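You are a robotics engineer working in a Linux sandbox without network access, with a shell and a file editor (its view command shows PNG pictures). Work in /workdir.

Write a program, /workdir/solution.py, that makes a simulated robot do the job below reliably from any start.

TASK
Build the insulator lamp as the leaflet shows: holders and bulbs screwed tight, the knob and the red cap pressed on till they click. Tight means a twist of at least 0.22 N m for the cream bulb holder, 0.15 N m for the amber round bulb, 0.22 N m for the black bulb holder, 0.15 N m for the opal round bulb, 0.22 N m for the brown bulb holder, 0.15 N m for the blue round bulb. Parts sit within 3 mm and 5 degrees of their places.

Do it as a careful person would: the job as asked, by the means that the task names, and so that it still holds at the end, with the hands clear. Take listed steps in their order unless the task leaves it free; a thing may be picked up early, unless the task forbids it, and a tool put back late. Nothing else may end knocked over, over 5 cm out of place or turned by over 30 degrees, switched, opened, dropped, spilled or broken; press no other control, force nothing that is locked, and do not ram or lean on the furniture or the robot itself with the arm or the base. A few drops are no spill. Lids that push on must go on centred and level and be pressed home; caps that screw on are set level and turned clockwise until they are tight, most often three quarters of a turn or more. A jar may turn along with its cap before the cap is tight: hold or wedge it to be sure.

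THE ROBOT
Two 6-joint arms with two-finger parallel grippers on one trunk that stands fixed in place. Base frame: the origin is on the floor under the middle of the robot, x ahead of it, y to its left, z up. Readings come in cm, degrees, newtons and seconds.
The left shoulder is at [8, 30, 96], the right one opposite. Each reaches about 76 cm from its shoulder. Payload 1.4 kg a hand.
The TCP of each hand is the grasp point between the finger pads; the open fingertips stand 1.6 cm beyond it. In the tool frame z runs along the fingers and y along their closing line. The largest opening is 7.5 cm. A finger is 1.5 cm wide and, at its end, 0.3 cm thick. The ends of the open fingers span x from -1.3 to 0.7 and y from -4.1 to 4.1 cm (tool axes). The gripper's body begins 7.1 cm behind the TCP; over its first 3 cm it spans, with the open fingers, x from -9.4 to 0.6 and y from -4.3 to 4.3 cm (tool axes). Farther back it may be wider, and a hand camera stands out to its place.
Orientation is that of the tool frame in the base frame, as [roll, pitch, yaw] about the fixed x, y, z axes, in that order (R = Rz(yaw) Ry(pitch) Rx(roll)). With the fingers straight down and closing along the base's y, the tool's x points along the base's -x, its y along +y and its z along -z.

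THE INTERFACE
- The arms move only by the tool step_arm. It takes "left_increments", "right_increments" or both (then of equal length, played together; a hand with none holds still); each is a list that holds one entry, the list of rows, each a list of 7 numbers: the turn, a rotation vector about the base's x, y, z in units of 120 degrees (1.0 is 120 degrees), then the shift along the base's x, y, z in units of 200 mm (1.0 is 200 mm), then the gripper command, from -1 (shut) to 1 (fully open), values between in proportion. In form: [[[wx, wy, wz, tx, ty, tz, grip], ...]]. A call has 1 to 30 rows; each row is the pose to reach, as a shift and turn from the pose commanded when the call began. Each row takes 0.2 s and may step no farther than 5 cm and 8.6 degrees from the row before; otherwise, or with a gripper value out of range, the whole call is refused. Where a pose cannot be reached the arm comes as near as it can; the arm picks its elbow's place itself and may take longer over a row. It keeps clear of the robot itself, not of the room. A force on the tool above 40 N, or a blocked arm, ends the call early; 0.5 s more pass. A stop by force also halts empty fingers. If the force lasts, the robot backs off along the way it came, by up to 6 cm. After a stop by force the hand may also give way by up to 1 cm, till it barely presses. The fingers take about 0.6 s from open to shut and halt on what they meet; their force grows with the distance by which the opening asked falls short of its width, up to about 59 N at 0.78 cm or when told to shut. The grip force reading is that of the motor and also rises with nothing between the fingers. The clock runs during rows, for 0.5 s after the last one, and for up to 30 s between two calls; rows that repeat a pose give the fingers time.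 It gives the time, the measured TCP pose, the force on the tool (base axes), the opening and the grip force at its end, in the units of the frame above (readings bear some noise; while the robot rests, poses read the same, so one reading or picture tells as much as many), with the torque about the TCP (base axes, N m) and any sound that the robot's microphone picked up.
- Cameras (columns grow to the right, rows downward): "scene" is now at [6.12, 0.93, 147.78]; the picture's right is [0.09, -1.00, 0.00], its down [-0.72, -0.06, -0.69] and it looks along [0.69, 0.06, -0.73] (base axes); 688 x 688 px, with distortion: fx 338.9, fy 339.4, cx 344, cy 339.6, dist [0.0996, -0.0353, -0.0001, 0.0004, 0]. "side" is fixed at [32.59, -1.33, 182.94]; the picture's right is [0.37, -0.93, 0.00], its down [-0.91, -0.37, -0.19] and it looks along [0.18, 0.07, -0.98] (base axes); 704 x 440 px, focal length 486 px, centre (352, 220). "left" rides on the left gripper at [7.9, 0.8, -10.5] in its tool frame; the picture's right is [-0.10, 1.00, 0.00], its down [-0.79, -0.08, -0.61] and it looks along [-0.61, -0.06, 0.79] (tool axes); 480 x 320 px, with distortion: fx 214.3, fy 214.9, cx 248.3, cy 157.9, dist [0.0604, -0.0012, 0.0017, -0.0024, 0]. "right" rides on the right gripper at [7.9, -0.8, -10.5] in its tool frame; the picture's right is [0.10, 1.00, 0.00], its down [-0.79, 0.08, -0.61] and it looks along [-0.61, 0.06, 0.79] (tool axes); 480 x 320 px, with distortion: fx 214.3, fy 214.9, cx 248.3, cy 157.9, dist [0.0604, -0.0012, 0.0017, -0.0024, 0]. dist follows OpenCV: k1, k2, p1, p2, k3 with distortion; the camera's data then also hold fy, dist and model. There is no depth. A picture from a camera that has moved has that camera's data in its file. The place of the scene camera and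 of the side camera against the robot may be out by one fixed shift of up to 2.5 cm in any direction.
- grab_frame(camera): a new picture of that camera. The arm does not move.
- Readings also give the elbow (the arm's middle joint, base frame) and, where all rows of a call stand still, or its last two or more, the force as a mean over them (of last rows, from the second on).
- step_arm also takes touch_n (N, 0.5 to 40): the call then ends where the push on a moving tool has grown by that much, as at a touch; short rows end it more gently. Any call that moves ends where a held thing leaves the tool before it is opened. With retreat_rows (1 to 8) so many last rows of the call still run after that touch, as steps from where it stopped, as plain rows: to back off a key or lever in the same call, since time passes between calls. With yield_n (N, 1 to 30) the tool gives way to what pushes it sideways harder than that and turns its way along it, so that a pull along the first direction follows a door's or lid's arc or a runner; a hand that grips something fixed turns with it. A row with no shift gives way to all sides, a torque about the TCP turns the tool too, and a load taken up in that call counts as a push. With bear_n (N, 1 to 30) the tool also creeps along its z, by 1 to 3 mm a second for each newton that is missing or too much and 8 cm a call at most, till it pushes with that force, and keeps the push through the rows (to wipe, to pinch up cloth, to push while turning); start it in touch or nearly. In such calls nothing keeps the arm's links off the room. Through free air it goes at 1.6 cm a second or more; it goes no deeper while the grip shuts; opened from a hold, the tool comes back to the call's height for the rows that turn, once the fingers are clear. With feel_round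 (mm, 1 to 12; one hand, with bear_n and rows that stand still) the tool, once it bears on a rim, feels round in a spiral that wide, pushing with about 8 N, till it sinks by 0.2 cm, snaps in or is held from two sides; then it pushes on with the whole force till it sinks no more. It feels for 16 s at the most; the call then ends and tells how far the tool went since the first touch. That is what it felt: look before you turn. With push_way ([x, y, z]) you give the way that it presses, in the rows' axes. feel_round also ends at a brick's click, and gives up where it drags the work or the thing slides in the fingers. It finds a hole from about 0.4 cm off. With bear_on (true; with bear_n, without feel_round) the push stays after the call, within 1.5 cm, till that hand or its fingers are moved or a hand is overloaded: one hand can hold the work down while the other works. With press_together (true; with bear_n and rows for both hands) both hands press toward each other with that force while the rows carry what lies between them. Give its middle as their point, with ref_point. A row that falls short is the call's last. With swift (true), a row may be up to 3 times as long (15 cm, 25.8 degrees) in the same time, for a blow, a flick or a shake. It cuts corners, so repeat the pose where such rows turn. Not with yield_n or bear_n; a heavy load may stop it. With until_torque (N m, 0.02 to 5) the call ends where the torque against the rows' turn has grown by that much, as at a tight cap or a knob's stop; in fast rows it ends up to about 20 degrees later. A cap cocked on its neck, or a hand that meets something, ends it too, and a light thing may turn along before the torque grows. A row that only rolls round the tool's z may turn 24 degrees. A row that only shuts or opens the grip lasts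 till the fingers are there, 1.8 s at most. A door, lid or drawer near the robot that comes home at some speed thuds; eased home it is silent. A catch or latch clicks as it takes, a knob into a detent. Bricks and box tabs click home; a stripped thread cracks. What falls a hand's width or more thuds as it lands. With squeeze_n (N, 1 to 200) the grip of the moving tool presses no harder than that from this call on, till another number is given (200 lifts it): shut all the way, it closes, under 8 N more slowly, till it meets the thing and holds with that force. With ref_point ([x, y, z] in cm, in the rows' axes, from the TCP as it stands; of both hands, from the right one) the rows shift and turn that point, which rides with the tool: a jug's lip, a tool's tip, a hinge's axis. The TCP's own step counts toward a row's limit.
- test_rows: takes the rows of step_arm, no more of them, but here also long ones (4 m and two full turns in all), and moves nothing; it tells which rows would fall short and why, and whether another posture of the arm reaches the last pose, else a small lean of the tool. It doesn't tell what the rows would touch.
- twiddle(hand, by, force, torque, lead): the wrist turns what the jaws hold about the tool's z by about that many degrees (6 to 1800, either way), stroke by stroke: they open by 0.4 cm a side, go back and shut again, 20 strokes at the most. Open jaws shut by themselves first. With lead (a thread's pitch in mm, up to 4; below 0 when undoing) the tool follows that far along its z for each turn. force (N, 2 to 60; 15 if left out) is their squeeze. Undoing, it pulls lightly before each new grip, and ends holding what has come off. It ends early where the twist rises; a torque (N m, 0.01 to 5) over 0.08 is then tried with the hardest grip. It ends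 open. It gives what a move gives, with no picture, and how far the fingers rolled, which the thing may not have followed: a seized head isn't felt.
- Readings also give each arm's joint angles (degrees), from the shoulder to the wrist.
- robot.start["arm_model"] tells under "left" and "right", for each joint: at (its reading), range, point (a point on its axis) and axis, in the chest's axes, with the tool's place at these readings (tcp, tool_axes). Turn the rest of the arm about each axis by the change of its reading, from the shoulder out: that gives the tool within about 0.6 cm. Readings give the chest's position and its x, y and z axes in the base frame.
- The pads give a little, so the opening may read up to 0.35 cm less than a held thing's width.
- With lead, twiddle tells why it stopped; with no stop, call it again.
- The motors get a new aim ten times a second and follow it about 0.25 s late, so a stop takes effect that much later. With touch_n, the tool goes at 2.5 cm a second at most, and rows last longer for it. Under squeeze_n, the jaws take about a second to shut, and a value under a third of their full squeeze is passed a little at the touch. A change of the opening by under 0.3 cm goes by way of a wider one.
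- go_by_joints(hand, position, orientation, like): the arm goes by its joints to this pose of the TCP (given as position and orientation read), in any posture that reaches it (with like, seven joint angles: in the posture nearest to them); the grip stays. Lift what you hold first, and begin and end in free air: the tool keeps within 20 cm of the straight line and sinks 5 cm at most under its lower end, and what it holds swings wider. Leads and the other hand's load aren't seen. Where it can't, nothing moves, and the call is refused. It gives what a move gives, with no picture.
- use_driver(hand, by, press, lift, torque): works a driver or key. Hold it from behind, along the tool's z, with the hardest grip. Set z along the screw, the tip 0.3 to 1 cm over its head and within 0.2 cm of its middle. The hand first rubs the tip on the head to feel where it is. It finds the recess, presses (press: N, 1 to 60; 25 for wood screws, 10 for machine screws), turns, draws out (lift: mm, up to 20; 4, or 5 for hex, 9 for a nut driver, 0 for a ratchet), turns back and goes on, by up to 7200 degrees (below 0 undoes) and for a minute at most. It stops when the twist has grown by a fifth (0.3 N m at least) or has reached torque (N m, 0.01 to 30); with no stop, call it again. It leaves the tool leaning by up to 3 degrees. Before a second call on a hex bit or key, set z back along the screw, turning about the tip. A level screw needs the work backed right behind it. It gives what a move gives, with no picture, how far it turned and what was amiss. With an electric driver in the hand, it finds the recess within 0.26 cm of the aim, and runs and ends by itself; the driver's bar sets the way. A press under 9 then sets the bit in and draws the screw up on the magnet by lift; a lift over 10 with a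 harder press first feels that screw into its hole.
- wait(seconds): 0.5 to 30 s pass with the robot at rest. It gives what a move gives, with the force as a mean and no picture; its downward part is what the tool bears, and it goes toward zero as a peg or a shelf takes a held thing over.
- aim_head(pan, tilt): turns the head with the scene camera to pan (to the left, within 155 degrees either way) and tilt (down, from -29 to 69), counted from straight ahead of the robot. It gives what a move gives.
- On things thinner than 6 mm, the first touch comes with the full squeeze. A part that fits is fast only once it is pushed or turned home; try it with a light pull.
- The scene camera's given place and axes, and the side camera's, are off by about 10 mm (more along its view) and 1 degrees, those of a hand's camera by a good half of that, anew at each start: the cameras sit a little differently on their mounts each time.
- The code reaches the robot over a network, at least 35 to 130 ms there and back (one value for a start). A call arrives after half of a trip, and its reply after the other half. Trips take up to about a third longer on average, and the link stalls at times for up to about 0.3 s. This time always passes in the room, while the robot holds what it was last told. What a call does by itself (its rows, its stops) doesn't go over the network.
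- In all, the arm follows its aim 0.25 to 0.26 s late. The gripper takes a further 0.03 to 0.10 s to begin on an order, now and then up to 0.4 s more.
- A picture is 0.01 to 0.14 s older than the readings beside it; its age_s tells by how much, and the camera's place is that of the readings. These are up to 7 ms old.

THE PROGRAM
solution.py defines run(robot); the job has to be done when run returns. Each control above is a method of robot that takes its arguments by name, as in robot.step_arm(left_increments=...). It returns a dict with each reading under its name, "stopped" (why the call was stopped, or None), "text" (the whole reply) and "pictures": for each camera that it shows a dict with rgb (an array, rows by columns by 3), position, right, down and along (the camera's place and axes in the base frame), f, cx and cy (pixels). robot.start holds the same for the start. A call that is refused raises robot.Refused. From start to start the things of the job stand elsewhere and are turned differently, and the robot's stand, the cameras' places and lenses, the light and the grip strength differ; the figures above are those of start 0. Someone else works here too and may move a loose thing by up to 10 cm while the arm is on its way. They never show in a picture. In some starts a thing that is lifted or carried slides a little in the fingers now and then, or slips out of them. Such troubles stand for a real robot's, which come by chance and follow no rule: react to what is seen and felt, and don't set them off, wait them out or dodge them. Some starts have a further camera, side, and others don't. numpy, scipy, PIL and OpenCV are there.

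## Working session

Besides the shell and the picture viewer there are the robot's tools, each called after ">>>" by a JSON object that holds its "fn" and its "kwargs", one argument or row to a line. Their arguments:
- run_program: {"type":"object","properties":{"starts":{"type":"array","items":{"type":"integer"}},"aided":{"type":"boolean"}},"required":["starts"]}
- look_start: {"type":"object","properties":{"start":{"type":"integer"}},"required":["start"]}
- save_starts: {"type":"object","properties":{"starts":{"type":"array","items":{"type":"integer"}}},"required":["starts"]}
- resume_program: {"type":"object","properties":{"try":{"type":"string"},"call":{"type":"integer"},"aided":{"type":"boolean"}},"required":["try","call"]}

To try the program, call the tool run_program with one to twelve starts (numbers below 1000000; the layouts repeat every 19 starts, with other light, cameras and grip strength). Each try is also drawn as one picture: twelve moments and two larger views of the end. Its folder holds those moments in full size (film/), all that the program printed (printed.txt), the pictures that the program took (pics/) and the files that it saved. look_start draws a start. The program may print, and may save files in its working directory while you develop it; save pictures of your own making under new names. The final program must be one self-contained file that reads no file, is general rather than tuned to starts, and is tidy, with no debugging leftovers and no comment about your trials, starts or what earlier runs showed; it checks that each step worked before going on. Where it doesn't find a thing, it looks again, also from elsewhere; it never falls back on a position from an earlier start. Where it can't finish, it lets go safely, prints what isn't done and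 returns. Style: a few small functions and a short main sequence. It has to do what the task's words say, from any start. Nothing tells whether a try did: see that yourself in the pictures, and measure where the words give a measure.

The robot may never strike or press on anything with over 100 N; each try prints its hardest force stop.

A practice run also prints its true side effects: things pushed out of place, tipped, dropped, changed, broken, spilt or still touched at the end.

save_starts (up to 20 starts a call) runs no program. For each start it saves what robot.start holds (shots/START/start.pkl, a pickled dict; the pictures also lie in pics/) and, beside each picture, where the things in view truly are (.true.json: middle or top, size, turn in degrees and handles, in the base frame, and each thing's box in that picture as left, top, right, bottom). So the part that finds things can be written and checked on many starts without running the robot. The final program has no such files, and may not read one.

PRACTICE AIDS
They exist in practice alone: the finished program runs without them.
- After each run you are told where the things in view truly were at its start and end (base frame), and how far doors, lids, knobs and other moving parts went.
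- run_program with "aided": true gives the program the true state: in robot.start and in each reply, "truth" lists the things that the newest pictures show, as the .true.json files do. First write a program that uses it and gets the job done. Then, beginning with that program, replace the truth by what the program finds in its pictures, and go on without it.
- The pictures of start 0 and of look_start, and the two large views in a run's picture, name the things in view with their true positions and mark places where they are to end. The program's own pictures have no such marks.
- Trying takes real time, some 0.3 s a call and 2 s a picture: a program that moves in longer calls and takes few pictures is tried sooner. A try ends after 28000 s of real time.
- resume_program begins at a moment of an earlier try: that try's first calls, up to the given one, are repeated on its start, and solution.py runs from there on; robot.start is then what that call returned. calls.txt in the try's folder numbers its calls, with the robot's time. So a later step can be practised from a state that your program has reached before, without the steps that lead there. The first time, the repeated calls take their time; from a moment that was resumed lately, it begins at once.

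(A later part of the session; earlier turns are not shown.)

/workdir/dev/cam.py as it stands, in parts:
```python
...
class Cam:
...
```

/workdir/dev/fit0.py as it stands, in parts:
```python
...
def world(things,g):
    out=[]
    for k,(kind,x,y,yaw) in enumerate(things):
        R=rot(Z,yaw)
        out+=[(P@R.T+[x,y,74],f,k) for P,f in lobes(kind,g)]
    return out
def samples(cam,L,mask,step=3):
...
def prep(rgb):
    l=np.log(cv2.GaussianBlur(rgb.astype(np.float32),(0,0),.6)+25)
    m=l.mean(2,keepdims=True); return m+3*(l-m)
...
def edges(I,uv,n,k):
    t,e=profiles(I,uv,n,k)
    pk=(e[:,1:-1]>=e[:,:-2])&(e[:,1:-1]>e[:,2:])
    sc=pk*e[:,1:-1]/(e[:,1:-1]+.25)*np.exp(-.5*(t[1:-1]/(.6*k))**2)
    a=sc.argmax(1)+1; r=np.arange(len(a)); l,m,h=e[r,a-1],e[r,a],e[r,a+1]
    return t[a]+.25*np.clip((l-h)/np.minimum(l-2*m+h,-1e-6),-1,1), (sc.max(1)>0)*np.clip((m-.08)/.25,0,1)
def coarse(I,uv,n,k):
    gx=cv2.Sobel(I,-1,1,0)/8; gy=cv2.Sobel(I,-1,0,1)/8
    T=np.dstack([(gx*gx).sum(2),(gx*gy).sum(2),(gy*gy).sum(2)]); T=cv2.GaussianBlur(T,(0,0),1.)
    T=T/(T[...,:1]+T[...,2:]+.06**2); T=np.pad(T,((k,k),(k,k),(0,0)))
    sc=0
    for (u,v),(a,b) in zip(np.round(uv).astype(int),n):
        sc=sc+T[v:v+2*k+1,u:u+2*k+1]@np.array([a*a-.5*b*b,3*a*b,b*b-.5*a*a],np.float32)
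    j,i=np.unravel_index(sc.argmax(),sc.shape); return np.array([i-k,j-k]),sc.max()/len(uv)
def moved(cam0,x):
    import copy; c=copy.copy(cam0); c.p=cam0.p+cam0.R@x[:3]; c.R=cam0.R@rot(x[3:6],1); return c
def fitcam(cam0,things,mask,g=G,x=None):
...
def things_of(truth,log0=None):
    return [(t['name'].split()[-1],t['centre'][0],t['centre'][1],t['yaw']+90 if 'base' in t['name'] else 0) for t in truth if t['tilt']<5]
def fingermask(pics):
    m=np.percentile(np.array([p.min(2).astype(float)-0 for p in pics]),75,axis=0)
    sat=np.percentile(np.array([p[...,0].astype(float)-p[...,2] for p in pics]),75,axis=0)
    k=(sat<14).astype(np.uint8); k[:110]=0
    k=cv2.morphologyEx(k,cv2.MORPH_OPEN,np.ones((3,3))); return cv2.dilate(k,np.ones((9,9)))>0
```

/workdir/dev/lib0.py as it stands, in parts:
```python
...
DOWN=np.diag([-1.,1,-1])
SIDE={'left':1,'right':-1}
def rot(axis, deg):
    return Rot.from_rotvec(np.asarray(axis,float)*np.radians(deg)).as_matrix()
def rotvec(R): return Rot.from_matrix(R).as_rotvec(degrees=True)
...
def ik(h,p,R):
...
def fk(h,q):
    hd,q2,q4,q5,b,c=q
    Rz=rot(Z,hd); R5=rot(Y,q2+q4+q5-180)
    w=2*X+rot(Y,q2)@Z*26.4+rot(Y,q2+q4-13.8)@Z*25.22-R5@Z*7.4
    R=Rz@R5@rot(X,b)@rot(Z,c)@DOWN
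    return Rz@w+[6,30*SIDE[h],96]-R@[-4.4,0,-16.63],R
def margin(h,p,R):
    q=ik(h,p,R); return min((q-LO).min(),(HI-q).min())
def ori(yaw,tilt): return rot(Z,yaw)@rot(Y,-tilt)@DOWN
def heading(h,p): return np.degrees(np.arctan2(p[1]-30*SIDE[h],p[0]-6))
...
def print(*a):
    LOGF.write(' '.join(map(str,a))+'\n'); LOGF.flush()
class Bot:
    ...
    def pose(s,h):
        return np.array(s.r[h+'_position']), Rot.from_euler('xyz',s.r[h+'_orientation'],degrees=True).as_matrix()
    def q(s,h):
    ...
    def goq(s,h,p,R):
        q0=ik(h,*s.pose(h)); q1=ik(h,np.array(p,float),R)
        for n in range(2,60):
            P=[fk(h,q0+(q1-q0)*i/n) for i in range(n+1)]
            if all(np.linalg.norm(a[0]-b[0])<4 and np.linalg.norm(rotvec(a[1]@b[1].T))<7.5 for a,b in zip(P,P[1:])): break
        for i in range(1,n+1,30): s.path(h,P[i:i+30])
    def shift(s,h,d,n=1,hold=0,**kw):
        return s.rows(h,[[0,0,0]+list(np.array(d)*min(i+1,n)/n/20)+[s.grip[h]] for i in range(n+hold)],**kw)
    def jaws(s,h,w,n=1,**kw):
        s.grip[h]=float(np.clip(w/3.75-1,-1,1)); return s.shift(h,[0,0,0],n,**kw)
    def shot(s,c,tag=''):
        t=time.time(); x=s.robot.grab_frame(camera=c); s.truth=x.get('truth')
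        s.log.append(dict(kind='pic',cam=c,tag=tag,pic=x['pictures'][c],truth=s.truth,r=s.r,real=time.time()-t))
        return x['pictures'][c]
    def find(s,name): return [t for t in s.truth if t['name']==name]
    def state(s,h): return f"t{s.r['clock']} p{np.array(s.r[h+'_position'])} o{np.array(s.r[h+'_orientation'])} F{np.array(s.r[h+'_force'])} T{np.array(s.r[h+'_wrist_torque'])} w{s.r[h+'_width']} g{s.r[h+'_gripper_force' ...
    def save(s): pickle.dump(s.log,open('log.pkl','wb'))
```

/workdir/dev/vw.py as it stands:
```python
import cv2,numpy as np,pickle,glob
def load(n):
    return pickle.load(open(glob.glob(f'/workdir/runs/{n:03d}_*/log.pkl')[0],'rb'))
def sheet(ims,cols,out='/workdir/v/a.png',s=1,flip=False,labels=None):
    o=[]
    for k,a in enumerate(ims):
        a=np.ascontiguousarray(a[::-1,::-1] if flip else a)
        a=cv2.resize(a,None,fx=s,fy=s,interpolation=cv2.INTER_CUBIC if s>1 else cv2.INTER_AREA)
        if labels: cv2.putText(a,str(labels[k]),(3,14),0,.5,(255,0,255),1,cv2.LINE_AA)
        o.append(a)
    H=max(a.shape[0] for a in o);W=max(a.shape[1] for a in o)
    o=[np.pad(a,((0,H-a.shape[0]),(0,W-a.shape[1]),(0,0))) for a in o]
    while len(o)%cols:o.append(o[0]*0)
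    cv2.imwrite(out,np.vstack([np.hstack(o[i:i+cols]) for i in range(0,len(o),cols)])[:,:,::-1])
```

View /workdir/v/a.png

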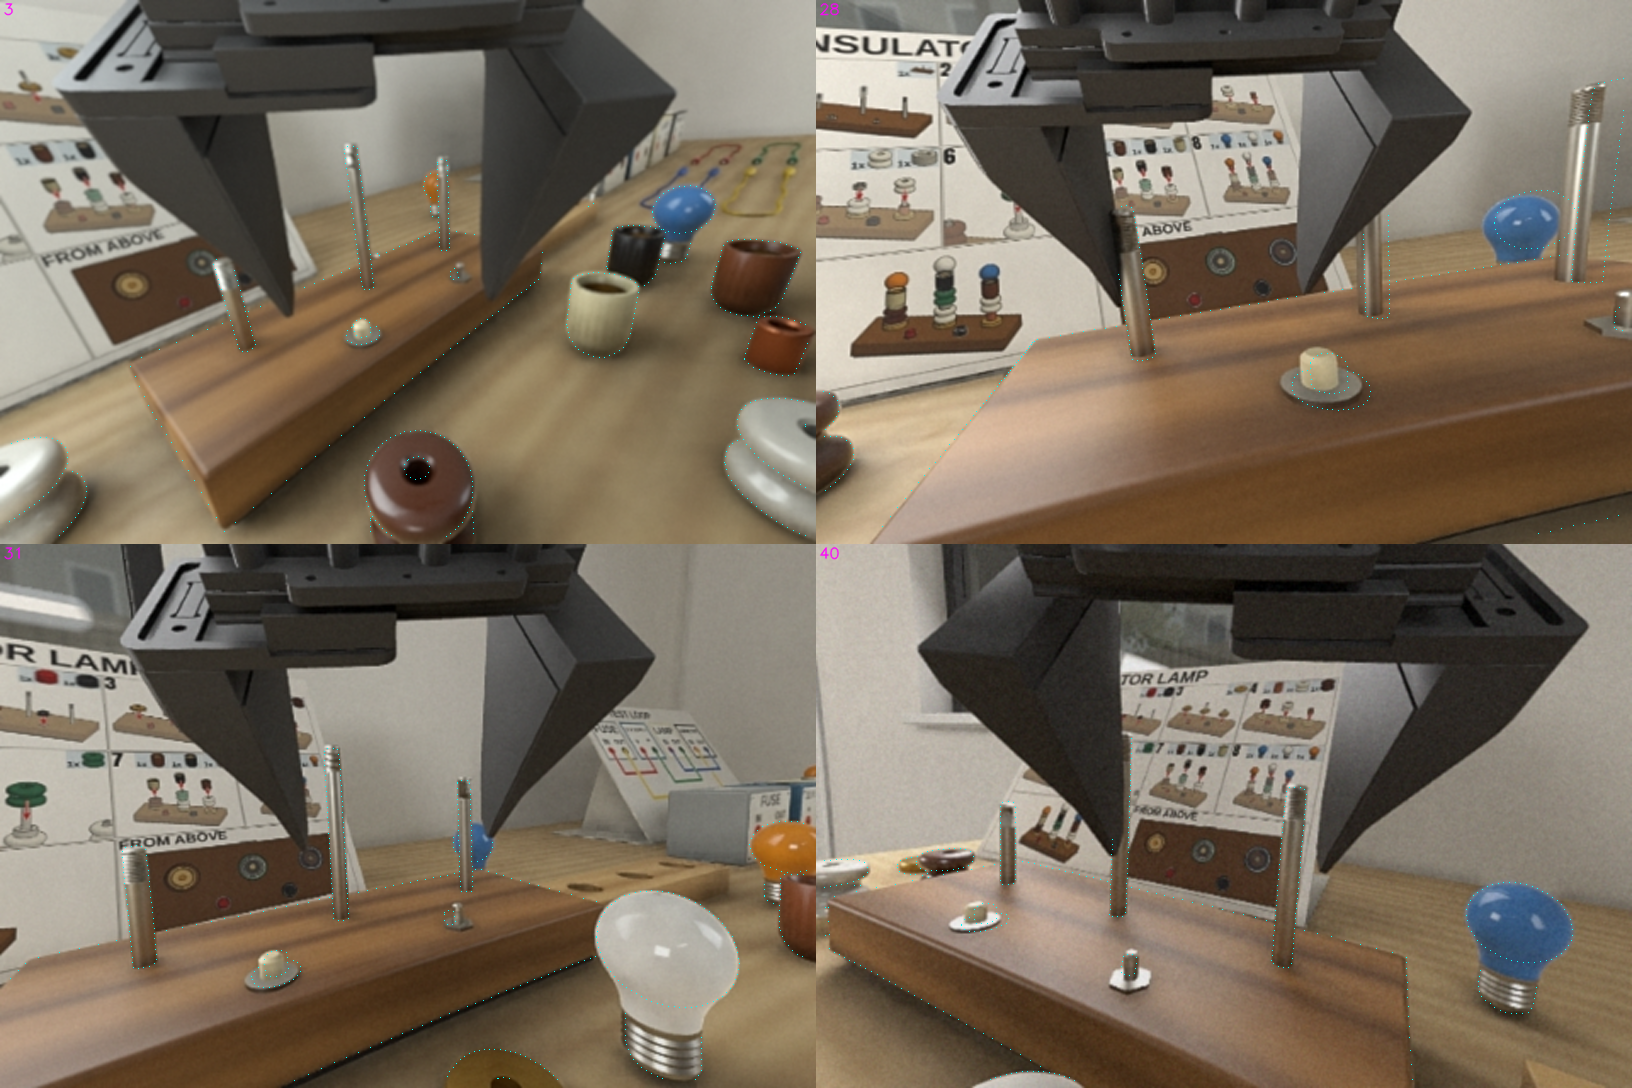

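```bash
cd /workdir; cat > dev/e3.py <<'EOF'
def run(robot):
    b=Bot(robot)
    try: main(b)
    finally: b.save()
def main(b):
    rng=np.random.default_rng(1)
    park={h:(np.array([15,52*SIDE[h],100.]),ori(68*SIDE[h],0)) for h in SIDE}
    for h in SIDE: b.goq(h,*park[h])
    b.shot('scene'); b.shot('side')
    T=np.array([t['centre'] for t in b.truth]); base=np.array(b.find('oak lamp base')[0]['centre'])
    for h in SIDE:
        b.goq(h,[28,25*SIDE[h],100],ori(0,10))
        n=0
        while n<45:
            tg=T[rng.integers(len(T))]*.6+base*.4; tg[2]=76
            hd=heading(h,tg)
            R=rot(Z,hd)@rot(Y,-rng.uniform(-10,45))@rot(X,rng.normal()*15)@rot(Z,rng.normal()*35)@DOWN
            d=R@[-.35,0,.94]; c=tg-d*rng.uniform(18,40); p=c-R@[7.9,0,-10.5]
            near=abs(p[0]-base[0])<16 and abs(p[1]-base[1])<24
            if margin(h,p,R)<4 or min(p[2],c[2]-2)<(94 if near else 88) or min(p[0],c[0])<23 or p[0]>base[0]+4 or p[2]>104: continue
            q0=ik(h,*b.pose(h)); q1=ik(h,p,R); bad=False
            for t in np.linspace(0,1,12):
                pp,RR=fk(h,q0+(q1-q0)*t); cc=pp+RR@[7.9,0,-10.5]
                for x in (pp,cc-[0,0,2]):
                    if x[2]<(93 if abs(x[0]-base[0])<12 and abs(x[1]-base[1])<20 else 86) or x[0]>base[0]+8 or x[0]<20: bad=True
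            if bad and n: continue
            b.goq(h,p,R); b.shift(h,[0,0,0],2); b.shot(h,'cal'); n+=1
            if n%5==0:
                e=rng.normal(size=3); e[2]=0; e/=np.linalg.norm(e)
                b.shift(h,e*1.5+Z,2); b.shift(h,-e*1.5-Z,2,hold=2); b.shot(h,'cal2')
        b.goq(h,[28,25*SIDE[h],100],ori(0,10))
        for w in (7.5,5,3,1,0):
            b.jaws(h,w,5); b.shot(h,'jaw'); print(b.state(h))
        b.jaws(h,7.5,4)
        b.goq(h,*park[h])
EOF
cat dev/lib0.py dev/e3.py > solution.py
```

```text
(no output)
```

>>> {"fn": "run_program", "kwargs": {
  "starts": [2,17,12],
  "aided": true
}}

```text
start 2: the program ran to its end; ended at 385 s after 356 calls; force stops 0; side effects: none; picture: runs/005_start2/film.png
truly, at the start (base frame, cm): oak lamp base middle [56.2, 10.8, 81.5], turned -94.0 degrees; brass cup middle [61.3, 32.7, 74.6], turned -15.0 degrees; brown insulator middle [37.2, 42.6, 75.8], turned -173.0 degrees; brass cup middle [40.9, 20.0, 74.6], turned 71.0 degrees; white insulator middle [53.4, 46.5, 75.8], turned -121.0 degrees; steel collar middle [30.9, -5.7, 74.7], turned 142.0 degrees; green insulator middle [35.0, 27.4, 75.8], turned -112.0 degrees; brass cup middle [39.4, 12.6, 74.6], turned 12.0 degrees; copper sleeve middle [41.1, 26.5, 75.4], turned -37.0 degrees; white insulator middle [50.1, 35.7, 75.8], turned 174.0 degrees; cream bulb holder middle [41.2, -21.1, 76.5], turned -88.0 degrees; amber round bulb middle [34.0, -25.0, 77.8], turned 27.0 degrees; black bulb holder middle [38.5, -5.6, 76.5], turned -7.0 degrees; opal round bulb middle [45.6, -11.5, 77.8], turned 148.0 degrees; brown bulb holder middle [51.2, -37.4, 76.5], turned -121.0 degrees; blue round bulb middle [67.4,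 -11.7, 77.8], turned 153.0 degrees
truly, at the end (base frame, cm): oak lamp base middle [56.2, 10.8, 81.5], turned -94.0 degrees; brass cup middle [61.3, 32.7, 74.6], turned -15.0 degrees; brown insulator middle [37.2, 42.6, 75.8], turned -173.0 degrees; brass cup middle [40.9, 20.0, 74.6], turned 71.0 degrees; white insulator middle [53.4, 46.5, 75.8], turned -121.0 degrees; steel collar middle [30.9, -5.7, 74.7], turned 142.0 degrees; green insulator middle [35.0, 27.4, 75.8], turned -112.0 degrees; brass cup middle [39.4, 12.6, 74.6], turned 12.0 degrees; copper sleeve middle [41.1, 26.5, 75.4], turned -37.0 degrees; white insulator middle [50.1, 35.7, 75.8], turned 174.0 degrees; cream bulb holder middle [41.2, -21.1, 76.5], turned -88.0 degrees; amber round bulb middle [34.0, -25.0, 77.8], turned 27.0 degrees; black bulb holder middle [38.5, -5.6, 76.5], turned -7.0 degrees; opal round bulb middle [45.6, -11.5, 77.8], turned 148.0 degrees; brown bulb holder middle [51.2, -37.4, 76.5], turned -121.0 degrees; blue round bulb middle [67.4, -11.7, 77.8], turned 153.0 degrees

start 17: the program ran to its end; ended at 418 s after 356 calls; force stops 0; side effects: none; picture: runs/005_start17/film.png
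truly, at the start (base frame, cm): oak lamp base middle [51.3, 12.7, 81.5], turned -88.0 degrees; brass cup middle [37.5, 28.6, 74.6], turned 172.0 degrees; brown insulator middle [37.7, 43.2, 75.8], turned 106.0 degrees; brass cup middle [28.8, 33.0, 74.6], turned 94.0 degrees; white insulator middle [47.0, 33.3, 75.8], turned -25.0 degrees; steel collar middle [31.2, -15.6, 74.7], turned 165.0 degrees; green insulator middle [40.3, 15.1, 75.8], turned -137.0 degrees; brass cup middle [31.5, 21.0, 74.6], turned 37.0 degrees; copper sleeve middle [33.0, 10.1, 75.4], turned 125.0 degrees; white insulator middle [52.4, 45.2, 75.8], turned -91.0 degrees; cream bulb holder middle [38.1, -24.3, 76.5], turned -103.0 degrees; amber round bulb middle [29.5, -25.7, 77.8], turned -175.0 degrees; black bulb holder middle [45.3, -38.8, 76.5], turned 179.0 degrees; opal round bulb middle [50.8, -26.6, 77.8], turned 135.0 degrees; brown bulb holder middle [23.9, -5.2, 76.5], turned 97.0 degrees; blue round bulb middle [58.2, -11.6, 77.8], turned 108.0 degrees
truly, at the end (base frame, cm): oak lamp base middle [51.3, 12.7, 81.5], turned -88.0 degrees; brass cup middle [37.5, 28.6, 74.6], turned 172.0 degrees; brown insulator middle [37.7, 43.2, 75.8], turned 106.0 degrees; brass cup middle [28.8, 33.0, 74.6], turned 94.0 degrees; white insulator middle [47.0, 33.3, 75.8], turned -25.0 degrees; steel collar middle [31.2, -15.6, 74.7], turned 165.0 degrees; green insulator middle [40.3, 15.1, 75.8], turned -137.0 degrees; brass cup middle [31.5, 21.0, 74.6], turned 37.0 degrees; copper sleeve middle [33.0, 10.1, 75.4], turned 125.0 degrees; white insulator middle [52.4, 45.2, 75.8], turned -91.0 degrees; cream bulb holder middle [38.1, -24.3, 76.5], turned -103.0 degrees; amber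 round bulb middle [29.5, -25.7, 77.8], turned -175.0 degrees; black bulb holder middle [45.3, -38.8, 76.5], turned 179.0 degrees; opal round bulb middle [50.8, -26.6, 77.8], turned 135.0 degrees; brown bulb holder middle [23.9, -5.2, 76.5], turned 97.0 degrees; blue round bulb middle [58.2, -11.6, 77.8], turned 108.0 degrees

start 12: the program ran to its end; ended at 391 s after 356 calls; force stops 0; side effects: none; picture: runs/005_start12/film.png
truly, at the start (base frame, cm): oak lamp base middle [53.4, 4.8, 81.5], turned -91.0 degrees; brass cup middle [41.3, 19.4, 74.6], turned -83.0 degrees; brown insulator middle [44.7, 30.7, 75.8], turned -1.0 degrees; brass cup middle [50.5, 39.5, 74.6], turned 122.0 degrees; white insulator middle [62.2, 42.4, 75.8], turned -74.0 degrees; steel collar middle [63.5, 2.2, 74.7], turned 17.0 degrees; green insulator middle [35.3, 43.2, 75.8], turned -47.0 degrees; brass cup middle [53.6, 27.3, 74.6], turned -100.0 degrees; copper sleeve middle [34.3, 1.9, 75.4], turned 152.0 degrees; white insulator middle [60.4, 33.6, 75.8], turned 171.0 degrees; cream bulb holder middle [34.1, -16.3, 76.5], turned -153.0 degrees; amber round bulb middle [45.7, -19.9, 77.8], turned -11.0 degrees; black bulb holder middle [38.6, -26.7, 76.5], turned 88.0 degrees; opal round bulb middle [33.2, -35.3, 77.8], turned -179.0 degrees; brown bulb holder middle [41.1, -0.9, 76.5], turned 171.0 degrees; blue round bulb middle [66.9, -12.9, 77.8], turned -82.0 degrees
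truly, at the end (base frame, cm): oak lamp base middle [53.4, 4.8, 81.5], turned -91.0 degrees; brass cup middle [41.3, 19.4, 74.6], turned -83.0 degrees; brown insulator middle [44.7, 30.7, 75.8], turned -1.0 degrees; brass cup middle [50.5, 39.5, 74.6], turned 122.0 degrees; white insulator middle [62.2, 42.4, 75.8], turned -74.0 degrees; steel collar middle [63.5, 2.2, 74.7], turned 17.0 degrees; green insulator middle [35.3, 43.2, 75.8], turned -47.0 degrees; brass cup middle [53.6, 27.3, 74.6], turned -100.0 degrees; copper sleeve middle [34.3, 1.9, 75.4], turned 152.0 degrees; white insulator middle [60.4, 33.6, 75.8], turned 171.0 degrees; cream bulb holder middle [34.1, -16.3, 76.5], turned -153.0 degrees; amber round bulb middle [45.7, -19.9, 77.8], turned -11.0 degrees; black bulb holder middle [38.6, -26.7, 76.5], turned 88.0 degrees; opal round bulb middle [33.2, -35.3, 77.8], turned -179.0 degrees; brown bulb holder middle [41.1, -0.9, 76.5], turned 171.0 degrees; blue round bulb middle [66.9, -12.9, 77.8], turned -82.0 degrees
```

```bash
cd /workdir; ls runs; for r in runs/00[5-7]*; do grep -E '>|stopped' $r/dbg.txt | cut -c1-160 | head -5; done; tail -5 runs/005*/dbg.txt
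```

```text
002_start0
003_start9
004_start0
005_start12
005_start17
005_start2
  > right hand out of reach, approached as far as the arm can: row 2 (row 2: the arm can't take that pose from this posture; short by 0.4 cm and 0.0 degrees)tail: option used in invalid context -- 5
```

```bash
cd /workdir
cd dev; cat > t3.py <<'EOF'
import os; os.environ['OMP_NUM_THREADS']='1'; os.environ['OPENBLAS_NUM_THREADS']='1'
from fit0 import *
from vw import *
import sys
cv2.setNumThreads(1)
_,g=pickle.load(open('D2.pkl','rb')); g['r2']=12.72; g['r1']=14.9
def qof(r,h):
    return ik(h,np.array(r[h+'_position']),Rot.from_euler('xyz',r[h+'_orientation'],degrees=True).as_matrix())
def frames(h,q):
    hd,q2,q4,q5,b,c=q; Rz=rot(Z,hd); o=np.array([6,30*SIDE[h],96.])
    p2=o+Rz@X*2; p3=p2+Rz@rot(Y,q2)@Z*26.4; p4=p3+Rz@rot(Y,q2+q4-13.8)@Z*25.22; R5=Rz@rot(Y,q2+q4+q5-180); p5=p4-R5@Z*7.4
    R=R5@rot(X,b)@rot(Z,c)@DOWN
    return np.array([o,p2,p3,p4,p5,p5]),np.array([Z,Rz@Y,Rz@Y,Rz@Y,R5@X,-R[:,2]]),p5-R@[-4.4,0,-16.63],R
def grav(h,q):
    P,A,p,R=frames(h,q)
    com=[(P[1]+P[2])/2,(P[2]+P[3])/2,(P[3]+P[4])/2,P[4]+R@[1,0,8]]; m=[1.3,1.0,.45,.9]; first=[1,2,3,5]
    return np.array([sum(mm*9.81*np.cross((c-P[j])/100,-Z)@A[j] for c,mm,f in zip(com,m,first) if f>=j) for j in range(6)])
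def predict(d,th):
    q=d['q']+th[:6]+th[6:12]*d['tau']
    p,R=fk(d['h'],q); return p+R@(d['mp']+th[12:15]),R@d['mR']@rot(th[15:18],1)
def delta(d,p,R): return np.r_[(p-d['cam'].p)@d['cam'].R,rotvec(d['cam'].R.T@R)]
PR=np.r_[[2.]*6,[.3]*3,[1]*3,[.5]*3,[.7]*3]
def fitmodel(D):
    f=lambda th:np.r_[np.concatenate([(delta(d,*predict(d,th))-d['x'])/[.15,.15,.15,.4,.4,.4] for d in D]),th/PR]
    return least_squares(f,np.zeros(18),loss='soft_l1').x
def score(d,x):
    S=samples(moved(d['cam'],x),world(d['th'],g),d['mask']); o,w=edges(prep(d['cam'].rgb),S[:,5:7],S[:,3:5],2)
    return (w*np.exp(-.5*(o/.6)**2)).mean()
def solve(d,xs):
    best=(-1,0)
    for x in xs:
        x=x.copy(); S=samples(moved(d['cam'],x),world(d['th'],g),d['mask'],5); s,sc=coarse(prep(d['cam'].rgb),S[:,5:7],S[:,3:5],20)
        x[3:5]+=np.degrees(np.array([s[1],-s[0]])/214)*.8
        x=fitcam(d['cam'],d['th'],d['mask'],g,x)[0]; s=score(d,x)
        if s>best[0]: best=(s,x)
    d['s'],d['x']=best
if __name__=='__main__':
    h=sys.argv[1]; rng=np.random.default_rng(0)
    for st in (2,17,12):
        L=pickle.load(open(f'../runs/005_start{st}/log.pkl','rb')); Q=[l for l in L if l['kind']=='pic' and l['cam']==h and l['tag'][:3]=='cal']
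        mask=fingermask([l['pic']['rgb'] for l in Q]); D=[]
        for l in Q:
            cam=Cam(l['pic']); q=qof(l['r'],h); p,R=fk(h,q)
            D.append(dict(h=h,cam=cam,th=things_of(l['truth']),mask=mask,q=q,tau=grav(h,q),mp=(cam.p-p)@R,mR=R.T@cam.R,tag=l['tag'],r=l['r']))
        for d in D[:12]: solve(d,[rng.normal(size=6)*[.5,.5,.5,1.5,1.5,1.5]*(k>0) for k in range(4)])
        th=fitmodel([d for d in D[:12] if d['s']>.45])
        for it in range(2):
            for d in D: solve(d,[delta(d,*predict(d,th))])
            th=fitmodel([d for d in D if d['s']>.45])
        E=np.array([delta(d,*predict(d,th))-d['x'] for d in D if d['s']>.45])
        print(st,h,len(E),'th',th,'\n   res',E.std(0),'med',np.median(abs(E),0)*1.48,'score',np.median([d['s'] for d in D]))
        pickle.dump((D,th),open(f'C{st}{h}.pkl','wb'))
EOF
time (python3 t3.py left > l.txt & python3 t3.py right > r.txt; wait); cat l.txt r.txt
```

```text
2 left 54 th [-0.51 -2.61  1.93 -2.56 -0.06 -1.34  0.    0.17  0.    0.34  0.6   0.77 -0.22 -0.44  0.26 -0.09 -0.32  0.12] 
   res [0.22 0.16 0.18 0.28 0.23 0.26] med [0.21 0.16 0.17 0.27 0.2  0.33] score 0.6641375035548114
17 left 54 th [-0.47 -1.76  0.95 -1.6   0.49 -1.27  0.    0.12  0.08  0.07  0.6   0.37  0.23 -0.08  0.3  -0.08  0.15  0.36] 
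   res [0.14 0.13 0.12 0.32 0.25 0.28] med [0.12 0.11 0.13 0.28 0.24 0.29] score 0.6606430482143367
12 left 52 th [-1.12 -5.89  3.81 -6.98 -0.75  1.06  0.    0.36  0.25 -0.32  0.49  1.33  0.36 -0.18  0.17 -0.17  0.1   0.09] 
   res [0.54 0.44 0.35 0.64 0.33 0.36] med [0.67 0.41 0.31 0.7  0.33 0.46] score 0.6512529570120085
2 right 54 th [-0.54  0.49 -0.5   0.54  0.25 -0.41  0.    0.01  0.04  0.49 -0.71 -0.3  -0.32  0.29  0.42 -0.27  0.21  0.08] 
   res [0.09 0.14 0.12 0.26 0.18 0.19] med [0.08 0.15 0.12 0.25 0.2  0.16] score 0.5885821450377706
17 right 54 th [ 0.31 -0.27 -0.86  0.19 -1.59 -2.19  0.    0.06  0.17  0.28 -0.31 -0.35  0.11  0.84  0.67 -0.86  0.15  0.11] 
   res [0.15 0.15 0.06 0.28 0.26 0.15] med [0.14 0.11 0.05 0.22 0.2  0.16] score 0.698760665192288
12 right 54 th [-0.06  2.2  -3.01  2.51 -2.48 -2.88  0.   -0.08  0.23  0.54 -0.57  0.31 -0.9   0.03  0.84  0.09 -0.3   0.02] 
   res [0.16 0.23 0.17 0.32 0.21 0.2 ] med [0.11 0.15 0.19 0.37 0.23 0.22] score 0.6389009703434771
real	2m31.192s
user	4m37.758s
sys	0m8.084s
```

```bash
cd /workdir/dev; cat > t4.py <<'EOF'
from t3 import *
D,th=pickle.load(open('C12left.pkl','rb'))
for d in sorted(D[:40],key=lambda d:d['q'][1]):
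    if d['s']<.5: continue
    c=moved(d['cam'],d['x']); R=c.R@(d['mR']@rot(th[15:18],1)).T; p=c.p-R@(d['mp']+th[12:15]); p0,R0=fk(d['h'],d['q']); Rz=rot(Z,d['q'][0])
    print(d['tag'].ljust(4),d['q'].round(0),'dp',((p-p0)@Rz).round(1),'dr',(rotvec(R@R0.T)@Rz).round(1),'dq',(ik(d['h'],p,R)-d['q']).round(1),round(d['s'],2))
EOF
python3 t4.py | tr -s ' '
```

```text
cal [ -6. -9. 132. 22. -10. 23.] dp [ 0.3 -0.4 1. ] dr [-1. -5.6 -0.9] dq [-0.2 -3.9 3.4 -5.1 -1.3 0.1] 0.61
cal [ 1. -6. 104. 67. -2. -79.] dp [ 0.1 -0.8 0.1] dr [-1.2 -5.7 -0.2] dq [-1. -5. 5.2 -6. -0.9 1.1] 0.68
cal [ -4. -3. 111. 58. 1. -48.] dp [ 0.5 -0.8 0. ] dr [-1.4 -5.3 -0.3] dq [-0.8 -3.8 4.2 -5.7 -1.2 0.8] 0.69
cal [ 8. -2. 118. 32. -12. -80.] dp [ 0. -0.4 1.1] dr [-1.1 -5.4 -0.6] dq [ 0. -4.2 4.3 -5.5 -1.2 0.2] 0.73
cal [-15. 0. 100. 63. -7. -28.] dp [ 0.4 -1. -0.1] dr [-1.2 -5.8 -0.1] dq [-1.3 -4.5 5.5 -7.1 -0.6 1.6] 0.7
cal [-19. 0. 109. 47. -18. -48.] dp [ 0.4 -1.5 0.6] dr [-0.6 -5.6 -0.3] dq [-2.6 -4.2 4.7 -6.9 0.6 2.4] 0.66
cal2 [-19. 0. 108. 48. -18. -48.] dp [ 0.3 -1.5 0.6] dr [-0.5 -5.6 -0.2] dq [-2.7 -4.2 4.7 -6.8 0.8 2.5] 0.64
cal2 [-15. 0. 100. 63. -7. -28.] dp [ 0.4 -1.2 -0.1] dr [-1.2 -5.9 -0.3] dq [-1.6 -4.6 5.7 -7.2 -0.6 1.6] 0.69
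cal [-32. 2. 102. 60. 17. 93.] dp [ 0.3 -0.9 0.2] dr [-1.3 -5.5 -0.2] dq [-1.1 -4. 5.1 -6.2 -0.9 1.3] 0.68
cal [ 7. 3. 115. 48. -12. -1.] dp [ 0.6 -0. -0. ] dr [-1.5 -5.6 -0.4] dq [ 0.8 -3.6 4.5 -6.4 -1.8 -0.7] 0.67
cal2 [ 7. 3. 115. 49. -12. -1.] dp [ 0.6 -0.1 -0.1] dr [-1.5 -5.6 -0.4] dq [ 0.8 -3.5 4.4 -6.4 -1.8 -0.7] 0.68
cal [ -9. 5. 110. 36. 7. -17.] dp [ 0.5 -0.4 0.6] dr [-1.5 -5.2 -0.6] dq [ 0.1 -3.3 3.6 -5.5 -1.6 0.2] 0.69
cal [-3. 8. 92. 66. -9. -6.] dp [ 0.5 -0.4 -0.1] dr [-1.4 -5.7 -0.3] dq [ 0. -4.2 5.7 -7.1 -1.5 0.1] 0.68
cal [ 3. 9. 119. 19. -19. -62.] dp [ 0.1 -0.6 1.2] dr [-0.9 -5.3 -0.6] dq [-0.5 -3.8 4.3 -6. -0.8 0.5] 0.72
cal [-38. 10. 110. 29. -10. 14.] dp [ 0.8 -1.4 0.4] dr [-0.6 -5.4 -0.7] dq [-1.9 -2.1 3.9 -7.4 0.2 1.3] 0.57
cal [-46. 10. 99. 55. 11. -6.] dp [ 1.1 -2. -0.5] dr [-0.8 -5.4 -0.5] dq [-2.9 -2. 4.2 -7.1 0.1 2.6] 0.66
cal2 [ 5. 11. 91. 73. -7. -1.] dp [ 0.4 0. -0.6] dr [-1.6 -5.8 0.2] dq [ 0.9 -4.4 6.3 -7.6 -1.7 -0.6] 0.7
cal [ 5. 12. 91. 73. -7. -0.] dp [ 0.4 -0.1 -0.5] dr [-1.6 -5.7 -0. ] dq [ 0.7 -4.3 6.2 -7.5 -1.7 -0.6] 0.72
cal [-38. 12. 112. 35. -0. -32.] dp [ 0.9 -1.9 -0. ] dr [-0.6 -5.4 -0.4] dq [-2.9 -2.2 4.1 -7.3 0.6 2.5] 0.63
cal [ 22. 16. 108. 43. -36. -37.] dp [0.5 0.1 0.4] dr [-1.4 -5.4 -0.3] dq [ 0.7 -3. 3.9 -5.8 -1.6 -0.8] 0.69
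cal [ 9. 18. 89. 56. -23. -2.] dp [0.5 0.1 0.3] dr [-1.6 -5.3 -0.5] dq [ 0.8 -3.3 4.9 -6.5 -2. -0.8] 0.68
cal [-28. 19. 75. 73. -9. 22.] dp [ 0.6 -1.1 -0.3] dr [-1.1 -5.6 -0.1] dq [-1.3 -4.5 7.4 -8.8 -0.6 1.4] 0.66
cal [-37. 24. 85. 70. 33. 60.] dp [ 0.4 -0.8 -0.5] dr [-1.6 -5.3 0.2] dq [-0.6 -3.6 5.7 -6.9 -1.5 1.1] 0.67
cal [ -8. 28. 80. 73. 4. -22.] dp [ 0.3 -0.7 -1. ] dr [-1.7 -5.6 0.2] dq [-0.3 -4.4 7.8 -8.9 -1.6 0.6] 0.68
cal [-23. 28. 70. 76. 0. 10.] dp [ 0.5 -1.1 -0.7] dr [-1.4 -5.6 -0.1] dq [-1. -4.7 8.3 -9.2 -1.2 1.1] 0.65
cal [-45. 28. 77. 54. 28. -28.] dp [ 0.9 -1.5 -0.4] dr [-0.9 -5.1 -0.2] dq [-1.8 -2.1 4.6 -6.6 -0.2 2. ] 0.64
cal [ -7. 29. 73. 69. -0. -75.] dp [ 0.1 -0.9 -0.2] dr [-1.3 -5.5 0. ] dq [-0.7 -5.3 8.7 -9. -1.1 1. ] 0.68
cal [-15. 30. 69. 78. -8. 25.] dp [ 0.3 -0.6 -0.7] dr [-1.4 -5.7 -0.1] dq [-0.3 -5.3 9.3 -9.8 -1.4 0.4] 0.64
cal [-32. 30. 78. 49. -17. 24.] dp [ 0.6 -1.1 0.1] dr [-1. -5.6 -0.7] dq [-1.1 -3.3 6.5 -9. -0.7 0.8] 0.66
cal [-54. 31. 83. 54. 37. 71.] dp [ 0.8 -1.2 -0.2] dr [-1.3 -5. -0.3] dq [-1.2 -2.4 4.5 -6.3 -1.1 1.4] 0.6
cal [-50. 32. 70. 57. 10. -8.] dp [ 1.2 -1.8 -0.4] dr [-0.9 -5.1 -0.5] dq [-2. -2.1 5.1 -7.8 -0.1 1.7] 0.63
cal [ -9. 37. 57. 71. -23. -23.] dp [ 0.3 -0.7 -0. ] dr [-1.2 -5.6 -0.3] dq [ -0.5 -5.8 10.2 -10.2 -1. 0.6] 0.58
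cal [-46. 43. 43. 77. -11. 0.] dp [ 1.1 -2.1 -0.5] dr [-0.7 -5.1 -0.6] dq [ -2.3 -4.7 10.2 -10.9 0.1 1.9] 0.63
cal [-46. 47. 36. 81. 3. 7.] dp [ 1. -1.7 -0.6] dr [-1. -5.2 -0.3] dq [ -1.8 -6.3 13.3 -12.1 -0.4 1.7] 0.65
cal [-32. 49. 44. 73. -17. -13.] dp [ 0.5 -1.5 -0.4] dr [-0.8 -5.6 -0.2] dq [ -1.5 -6.9 13.9 -13. -0.3 1.5] 0.64
cal [-60. 50. 49. 59. 9. -7.] dp [ 1.5 -1.8 -0.6] dr [-0.7 -5. -0.3] dq [-1.8 -1.9 5.7 -8.6 -0. 1.6] 0.6
cal2 [-59. 51. 50. 59. 9. -7.] dp [ 1.5 -1.8 -0.7] dr [-0.7 -5. -0.3] dq [-1.8 -1.7 5.6 -8.7 0. 1.6] 0.62
cal [-51. 51. 44. 66. -6. 14.] dp [ 1.1 -1.8 -0.5] dr [-0.8 -5. -0.5] dq [ -1.7 -3.8 9. -10.4 -0.2 1.4] 0.63
```

```bash
cd /workdir/dev; cat > t5.py <<'EOF'
from t3 import *
def predict2(d,th):
    q=d['q']+th[:6]+th[6:12]*d['tau']+th[21:27]*d['dir']
    p,R=fk(d['h'],q); return p+R@(d['mp']+th[12:15])+th[18:21],R@d['mR']@rot(th[15:18],1)
for name,PR2 in (('all',np.r_[[3.]*6,[.3]*3,[1]*3,[.5]*3,[.7]*3,[3]*3,[.3]*6]),('nosag',np.r_[[3.]*6,[.001]*6,[.5]*3,[.7]*3,[3]*3,[.0001]*6])):
  for st in (2,17,12):
    for h in SIDE:
        D,_=pickle.load(open(f'C{st}{h}.pkl','rb'))
        prev=D[0]['q']
        for d in D: d['dir']=np.sign(d['q']-prev)*(d['tag']=='cal'); prev=d['q']
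        D=[d for d in D if d['s']>.5]
        f=lambda th:np.r_[np.concatenate([(delta(d,*predict2(d,th))-d['x'])/[.08,.08,.08,.2,.2,.2] for d in D]),th/PR2]
        th=least_squares(f,np.zeros(27),loss='soft_l1').x
        E=np.array([delta(d,*predict2(d,th))-d['x'] for d in D])
        S=pickle.load(open(f'../shots/{st}/start.pkl','rb')); q0=qof(S,h)
        e0=fk(h,q0+th[:6]+th[6:12]*grav(h,q0))[0]+th[18:21]-fk(h,q0)[0]
        print(name,st,h,'off',th[:6],'mount',th[12:18],'t0',th[18:21],'e0',e0)
        if name=='all': print('      sag',th[6:12],'dir',th[21:])
        print('      res',np.median(abs(E),0)*1.48)
print(np.array([d['tau'] for d in D]).mean(0),np.array([d['tau'] for d in D]).std(0))
EOF
python3 t5.py | tr -s ' '
```

```text
all 2 left off [ 0.2 -0.44 -0.43 -2.2 -0.32 -1.98] mount [-0.35 -0.33 0.37 0.02 -0.32 0.06] t0 [-1.05 -0.13 -0.05] e0 [-0.12 0.14 -0.13]
 sag [0. 0.06 0.09 0.22 0.22 0.39] dir [-0.12 -0. -0.01 -0.02 -0.06 -0.05]
 res [0.07 0.1 0.05 0.13 0.17 0.2 ]
all 2 right off [-0.22 -0.48 0.83 0.77 0.11 -0.74] mount [-0.31 0.34 0.25 -0.3 0.23 0.07] t0 [ 0.38 -0.08 -0.35] e0 [ 0.06 -0.02 -0.26]
 sag [ 0. 0.07 -0.18 0.63 -0.68 -0.69] dir [-0.07 -0.05 -0.01 0.01 -0.02 0.01]
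 res [0.09 0.13 0.08 0.22 0.16 0.22]
all 17 left off [ 0.08 -0.49 -0.8 -1.51 0.34 -1.82] mount [ 0.21 -0.08 0.38 -0.06 0.19 0.36] t0 [-0.55 -0.14 0.13] e0 [-0.01 0.01 -0.04]
 sag [-0. 0.06 0.24 0.25 0.18 0.3 ] dir [-0.06 -0.02 0. 0.02 -0.09 0. ]
 res [0.1 0.09 0.07 0.19 0.22 0.23]
all 17 right off [ 0.26 -0.5 -1.04 0.31 -1.62 -2.26] mount [ 0.1 0.8 0.56 -0.89 0.24 0.05] t0 [ 0.05 0.1 -0.15] e0 [ 0.18 -0.05 -0.21]
 sag [-0. 0.07 0.23 0.19 -0.3 -0.86] dir [-0.06 -0.02 -0.01 -0. -0.03 0.02]
 res [0.11 0.11 0.06 0.22 0.23 0.17]
all 12 left off [ 0.42 -0.64 -1.01 -4.88 -1.44 -0.28] mount [-0.02 -0.2 0.87 -0.07 0.1 0.16] t0 [-2.53 0.07 -0.29] e0 [-0.53 1.5 -0.18]
 sag [-0. 0.11 0.02 0.39 -0.13 -0.46] dir [-0.09 -0.02 -0.05 -0.05 0.01 -0.09]
 res [0.1 0.17 0.08 0.15 0.18 0.3 ]
all 12 right off [ 0.57 -0.29 -0.28 3.03 -2.59 -3.58] mount [-0.89 0.07 0.41 0.08 -0.29 -0.1 ] t0 [ 1.01 0.03 -0.76] e0 [ 0.58 -0.73 -0.45]
 sag [ 0. 0.04 -0.08 0.53 -0.33 0.07] dir [-0.13 0.01 0.02 -0.02 -0.06 0.03]
 res [0.08 0.08 0.05 0.19 0.15 0.15]
nosag 2 left off [ 0.24 0.02 0.15 -2.33 -0.39 -2.03] mount [-0.37 -0.33 0.31 0.03 -0.27 0.09] t0 [-1.07 -0.14 -0.02] e0 [-0.16 0.13 -0.24]
 res [0.12 0.1 0.05 0.13 0.2 0.22]
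nosag 2 right off [-0.24 0.29 0.26 0.58 0.22 -0.68] mount [-0.3 0.34 0.31 -0.36 0.17 0.04] t0 [ 0.33 -0.1 -0.04] e0 [-0.03 -0. -0.21]
 res [0.07 0.14 0.06 0.35 0.2 0.23]
nosag 17 left off [ 0.13 0.13 0.49 -1.74 0.29 -1.84] mount [ 0.21 -0.07 0.35 -0.01 0.25 0.42] t0 [-0.6 -0.14 0.24] e0 [-0.06 0.03 -0.13]
 res [0.09 0.08 0.09 0.26 0.3 0.22]
nosag 17 right off [ 0.19 0.3 0.11 0.11 -1.53 -2.19] mount [ 0.12 0.82 0.59 -0.94 0.2 0. ] t0 [-0.01 0.09 0.03] e0 [ 0.16 -0.05 -0.23]
 res [0.15 0.15 0.05 0.32 0.19 0.12]
nosag 12 left off [ 0.57 0.4 -0.74 -5.13 -1.5 -0.42] mount [-0.01 -0.22 0.91 -0.08 0.1 0.16] t0 [-2.64 0.04 -0.06] e0 [-0.65 1.53 -0.24]
 res [0.12 0.19 0.08 0.27 0.2 0.27]
nosag 12 right off [ 0.61 0.06 -0.31 2.82 -2.64 -3.61] mount [-0.88 0.08 0.46 0.08 -0.27 -0.08] t0 [ 1.01 -0.01 -0.53] e0 [ 0.54 -0.8 -0.41]
 res [0.06 0.1 0.07 0.23 0.21 0.15]
[ 0. 7.39 4.83 0.41 0.03 -0.01] [0. 2.11 0.25 0.28 0.18 0.03]
```

```bash
cd /workdir
cd dev; tail -n 5 ../runs/005_start2/dbg.txt; python3 -c "
from vw import *
L=pickle.load(open('../runs/005_start2/log.pkl','rb'))
P=[l['pic']['rgb'] for l in L if l['kind']=='pic' and l['tag']=='jaw']
o=[]
for i in (0,4,5,7):
    a=P[i].astype(float)/255; a=(a**.6*255).astype(np.uint8)[100:]
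    a=cv2.resize(a,None,fx=2,fy=2,interpolation=cv2.INTER_CUBIC)
    for x in range(0,480,40): cv2.putText(a,str(x),(x*2,10),0,.35,(255,0,0)); a[:,x*2][::6]=(255,0,0)
    for y in range(120,320,40): cv2.putText(a,str(y),(0,(y-100)*2),0,.35,(255,0,0)); a[(y-100)*2,::6]=(255,0,0)
    o.append(a)
sheet(o,2)
"
```

```text
t373.1 p[ 28.27 -24.93  99.96] o[-179.8   10.1 -179.9] F[ 0.7 -0.5 -0.9] T[0.02 0.   0.  ] w7.5 g0.0
t375.0 p[ 28.22 -24.92 100.06] o[-179.5   10.1 -179.7] F[ 0.6  0.6 -0.2] T[ 0.01 -0.01  0.01] w4.99 g0.1
t376.9 p[ 28.23 -24.96 100.07] o[-179.5   10.1 -179.8] F[ 0.2 -0.2 -0.2] T[-0.03 -0.03  0.01] w2.99 g0.1
t379.0 p[ 28.24 -24.96 100.07] o[-179.5   10.1 -179.8] F[ 0.4 -0.8 -0.3] T[-0.01 -0.02 -0.03] w0.99 g0.1
t380.8 p[ 28.24 -24.96 100.08] o[-179.5   10.1 -179.9] F[-0.4  0.2 -0.4] T[-0.01 -0.04  0.02] w0.0 g40.5
```

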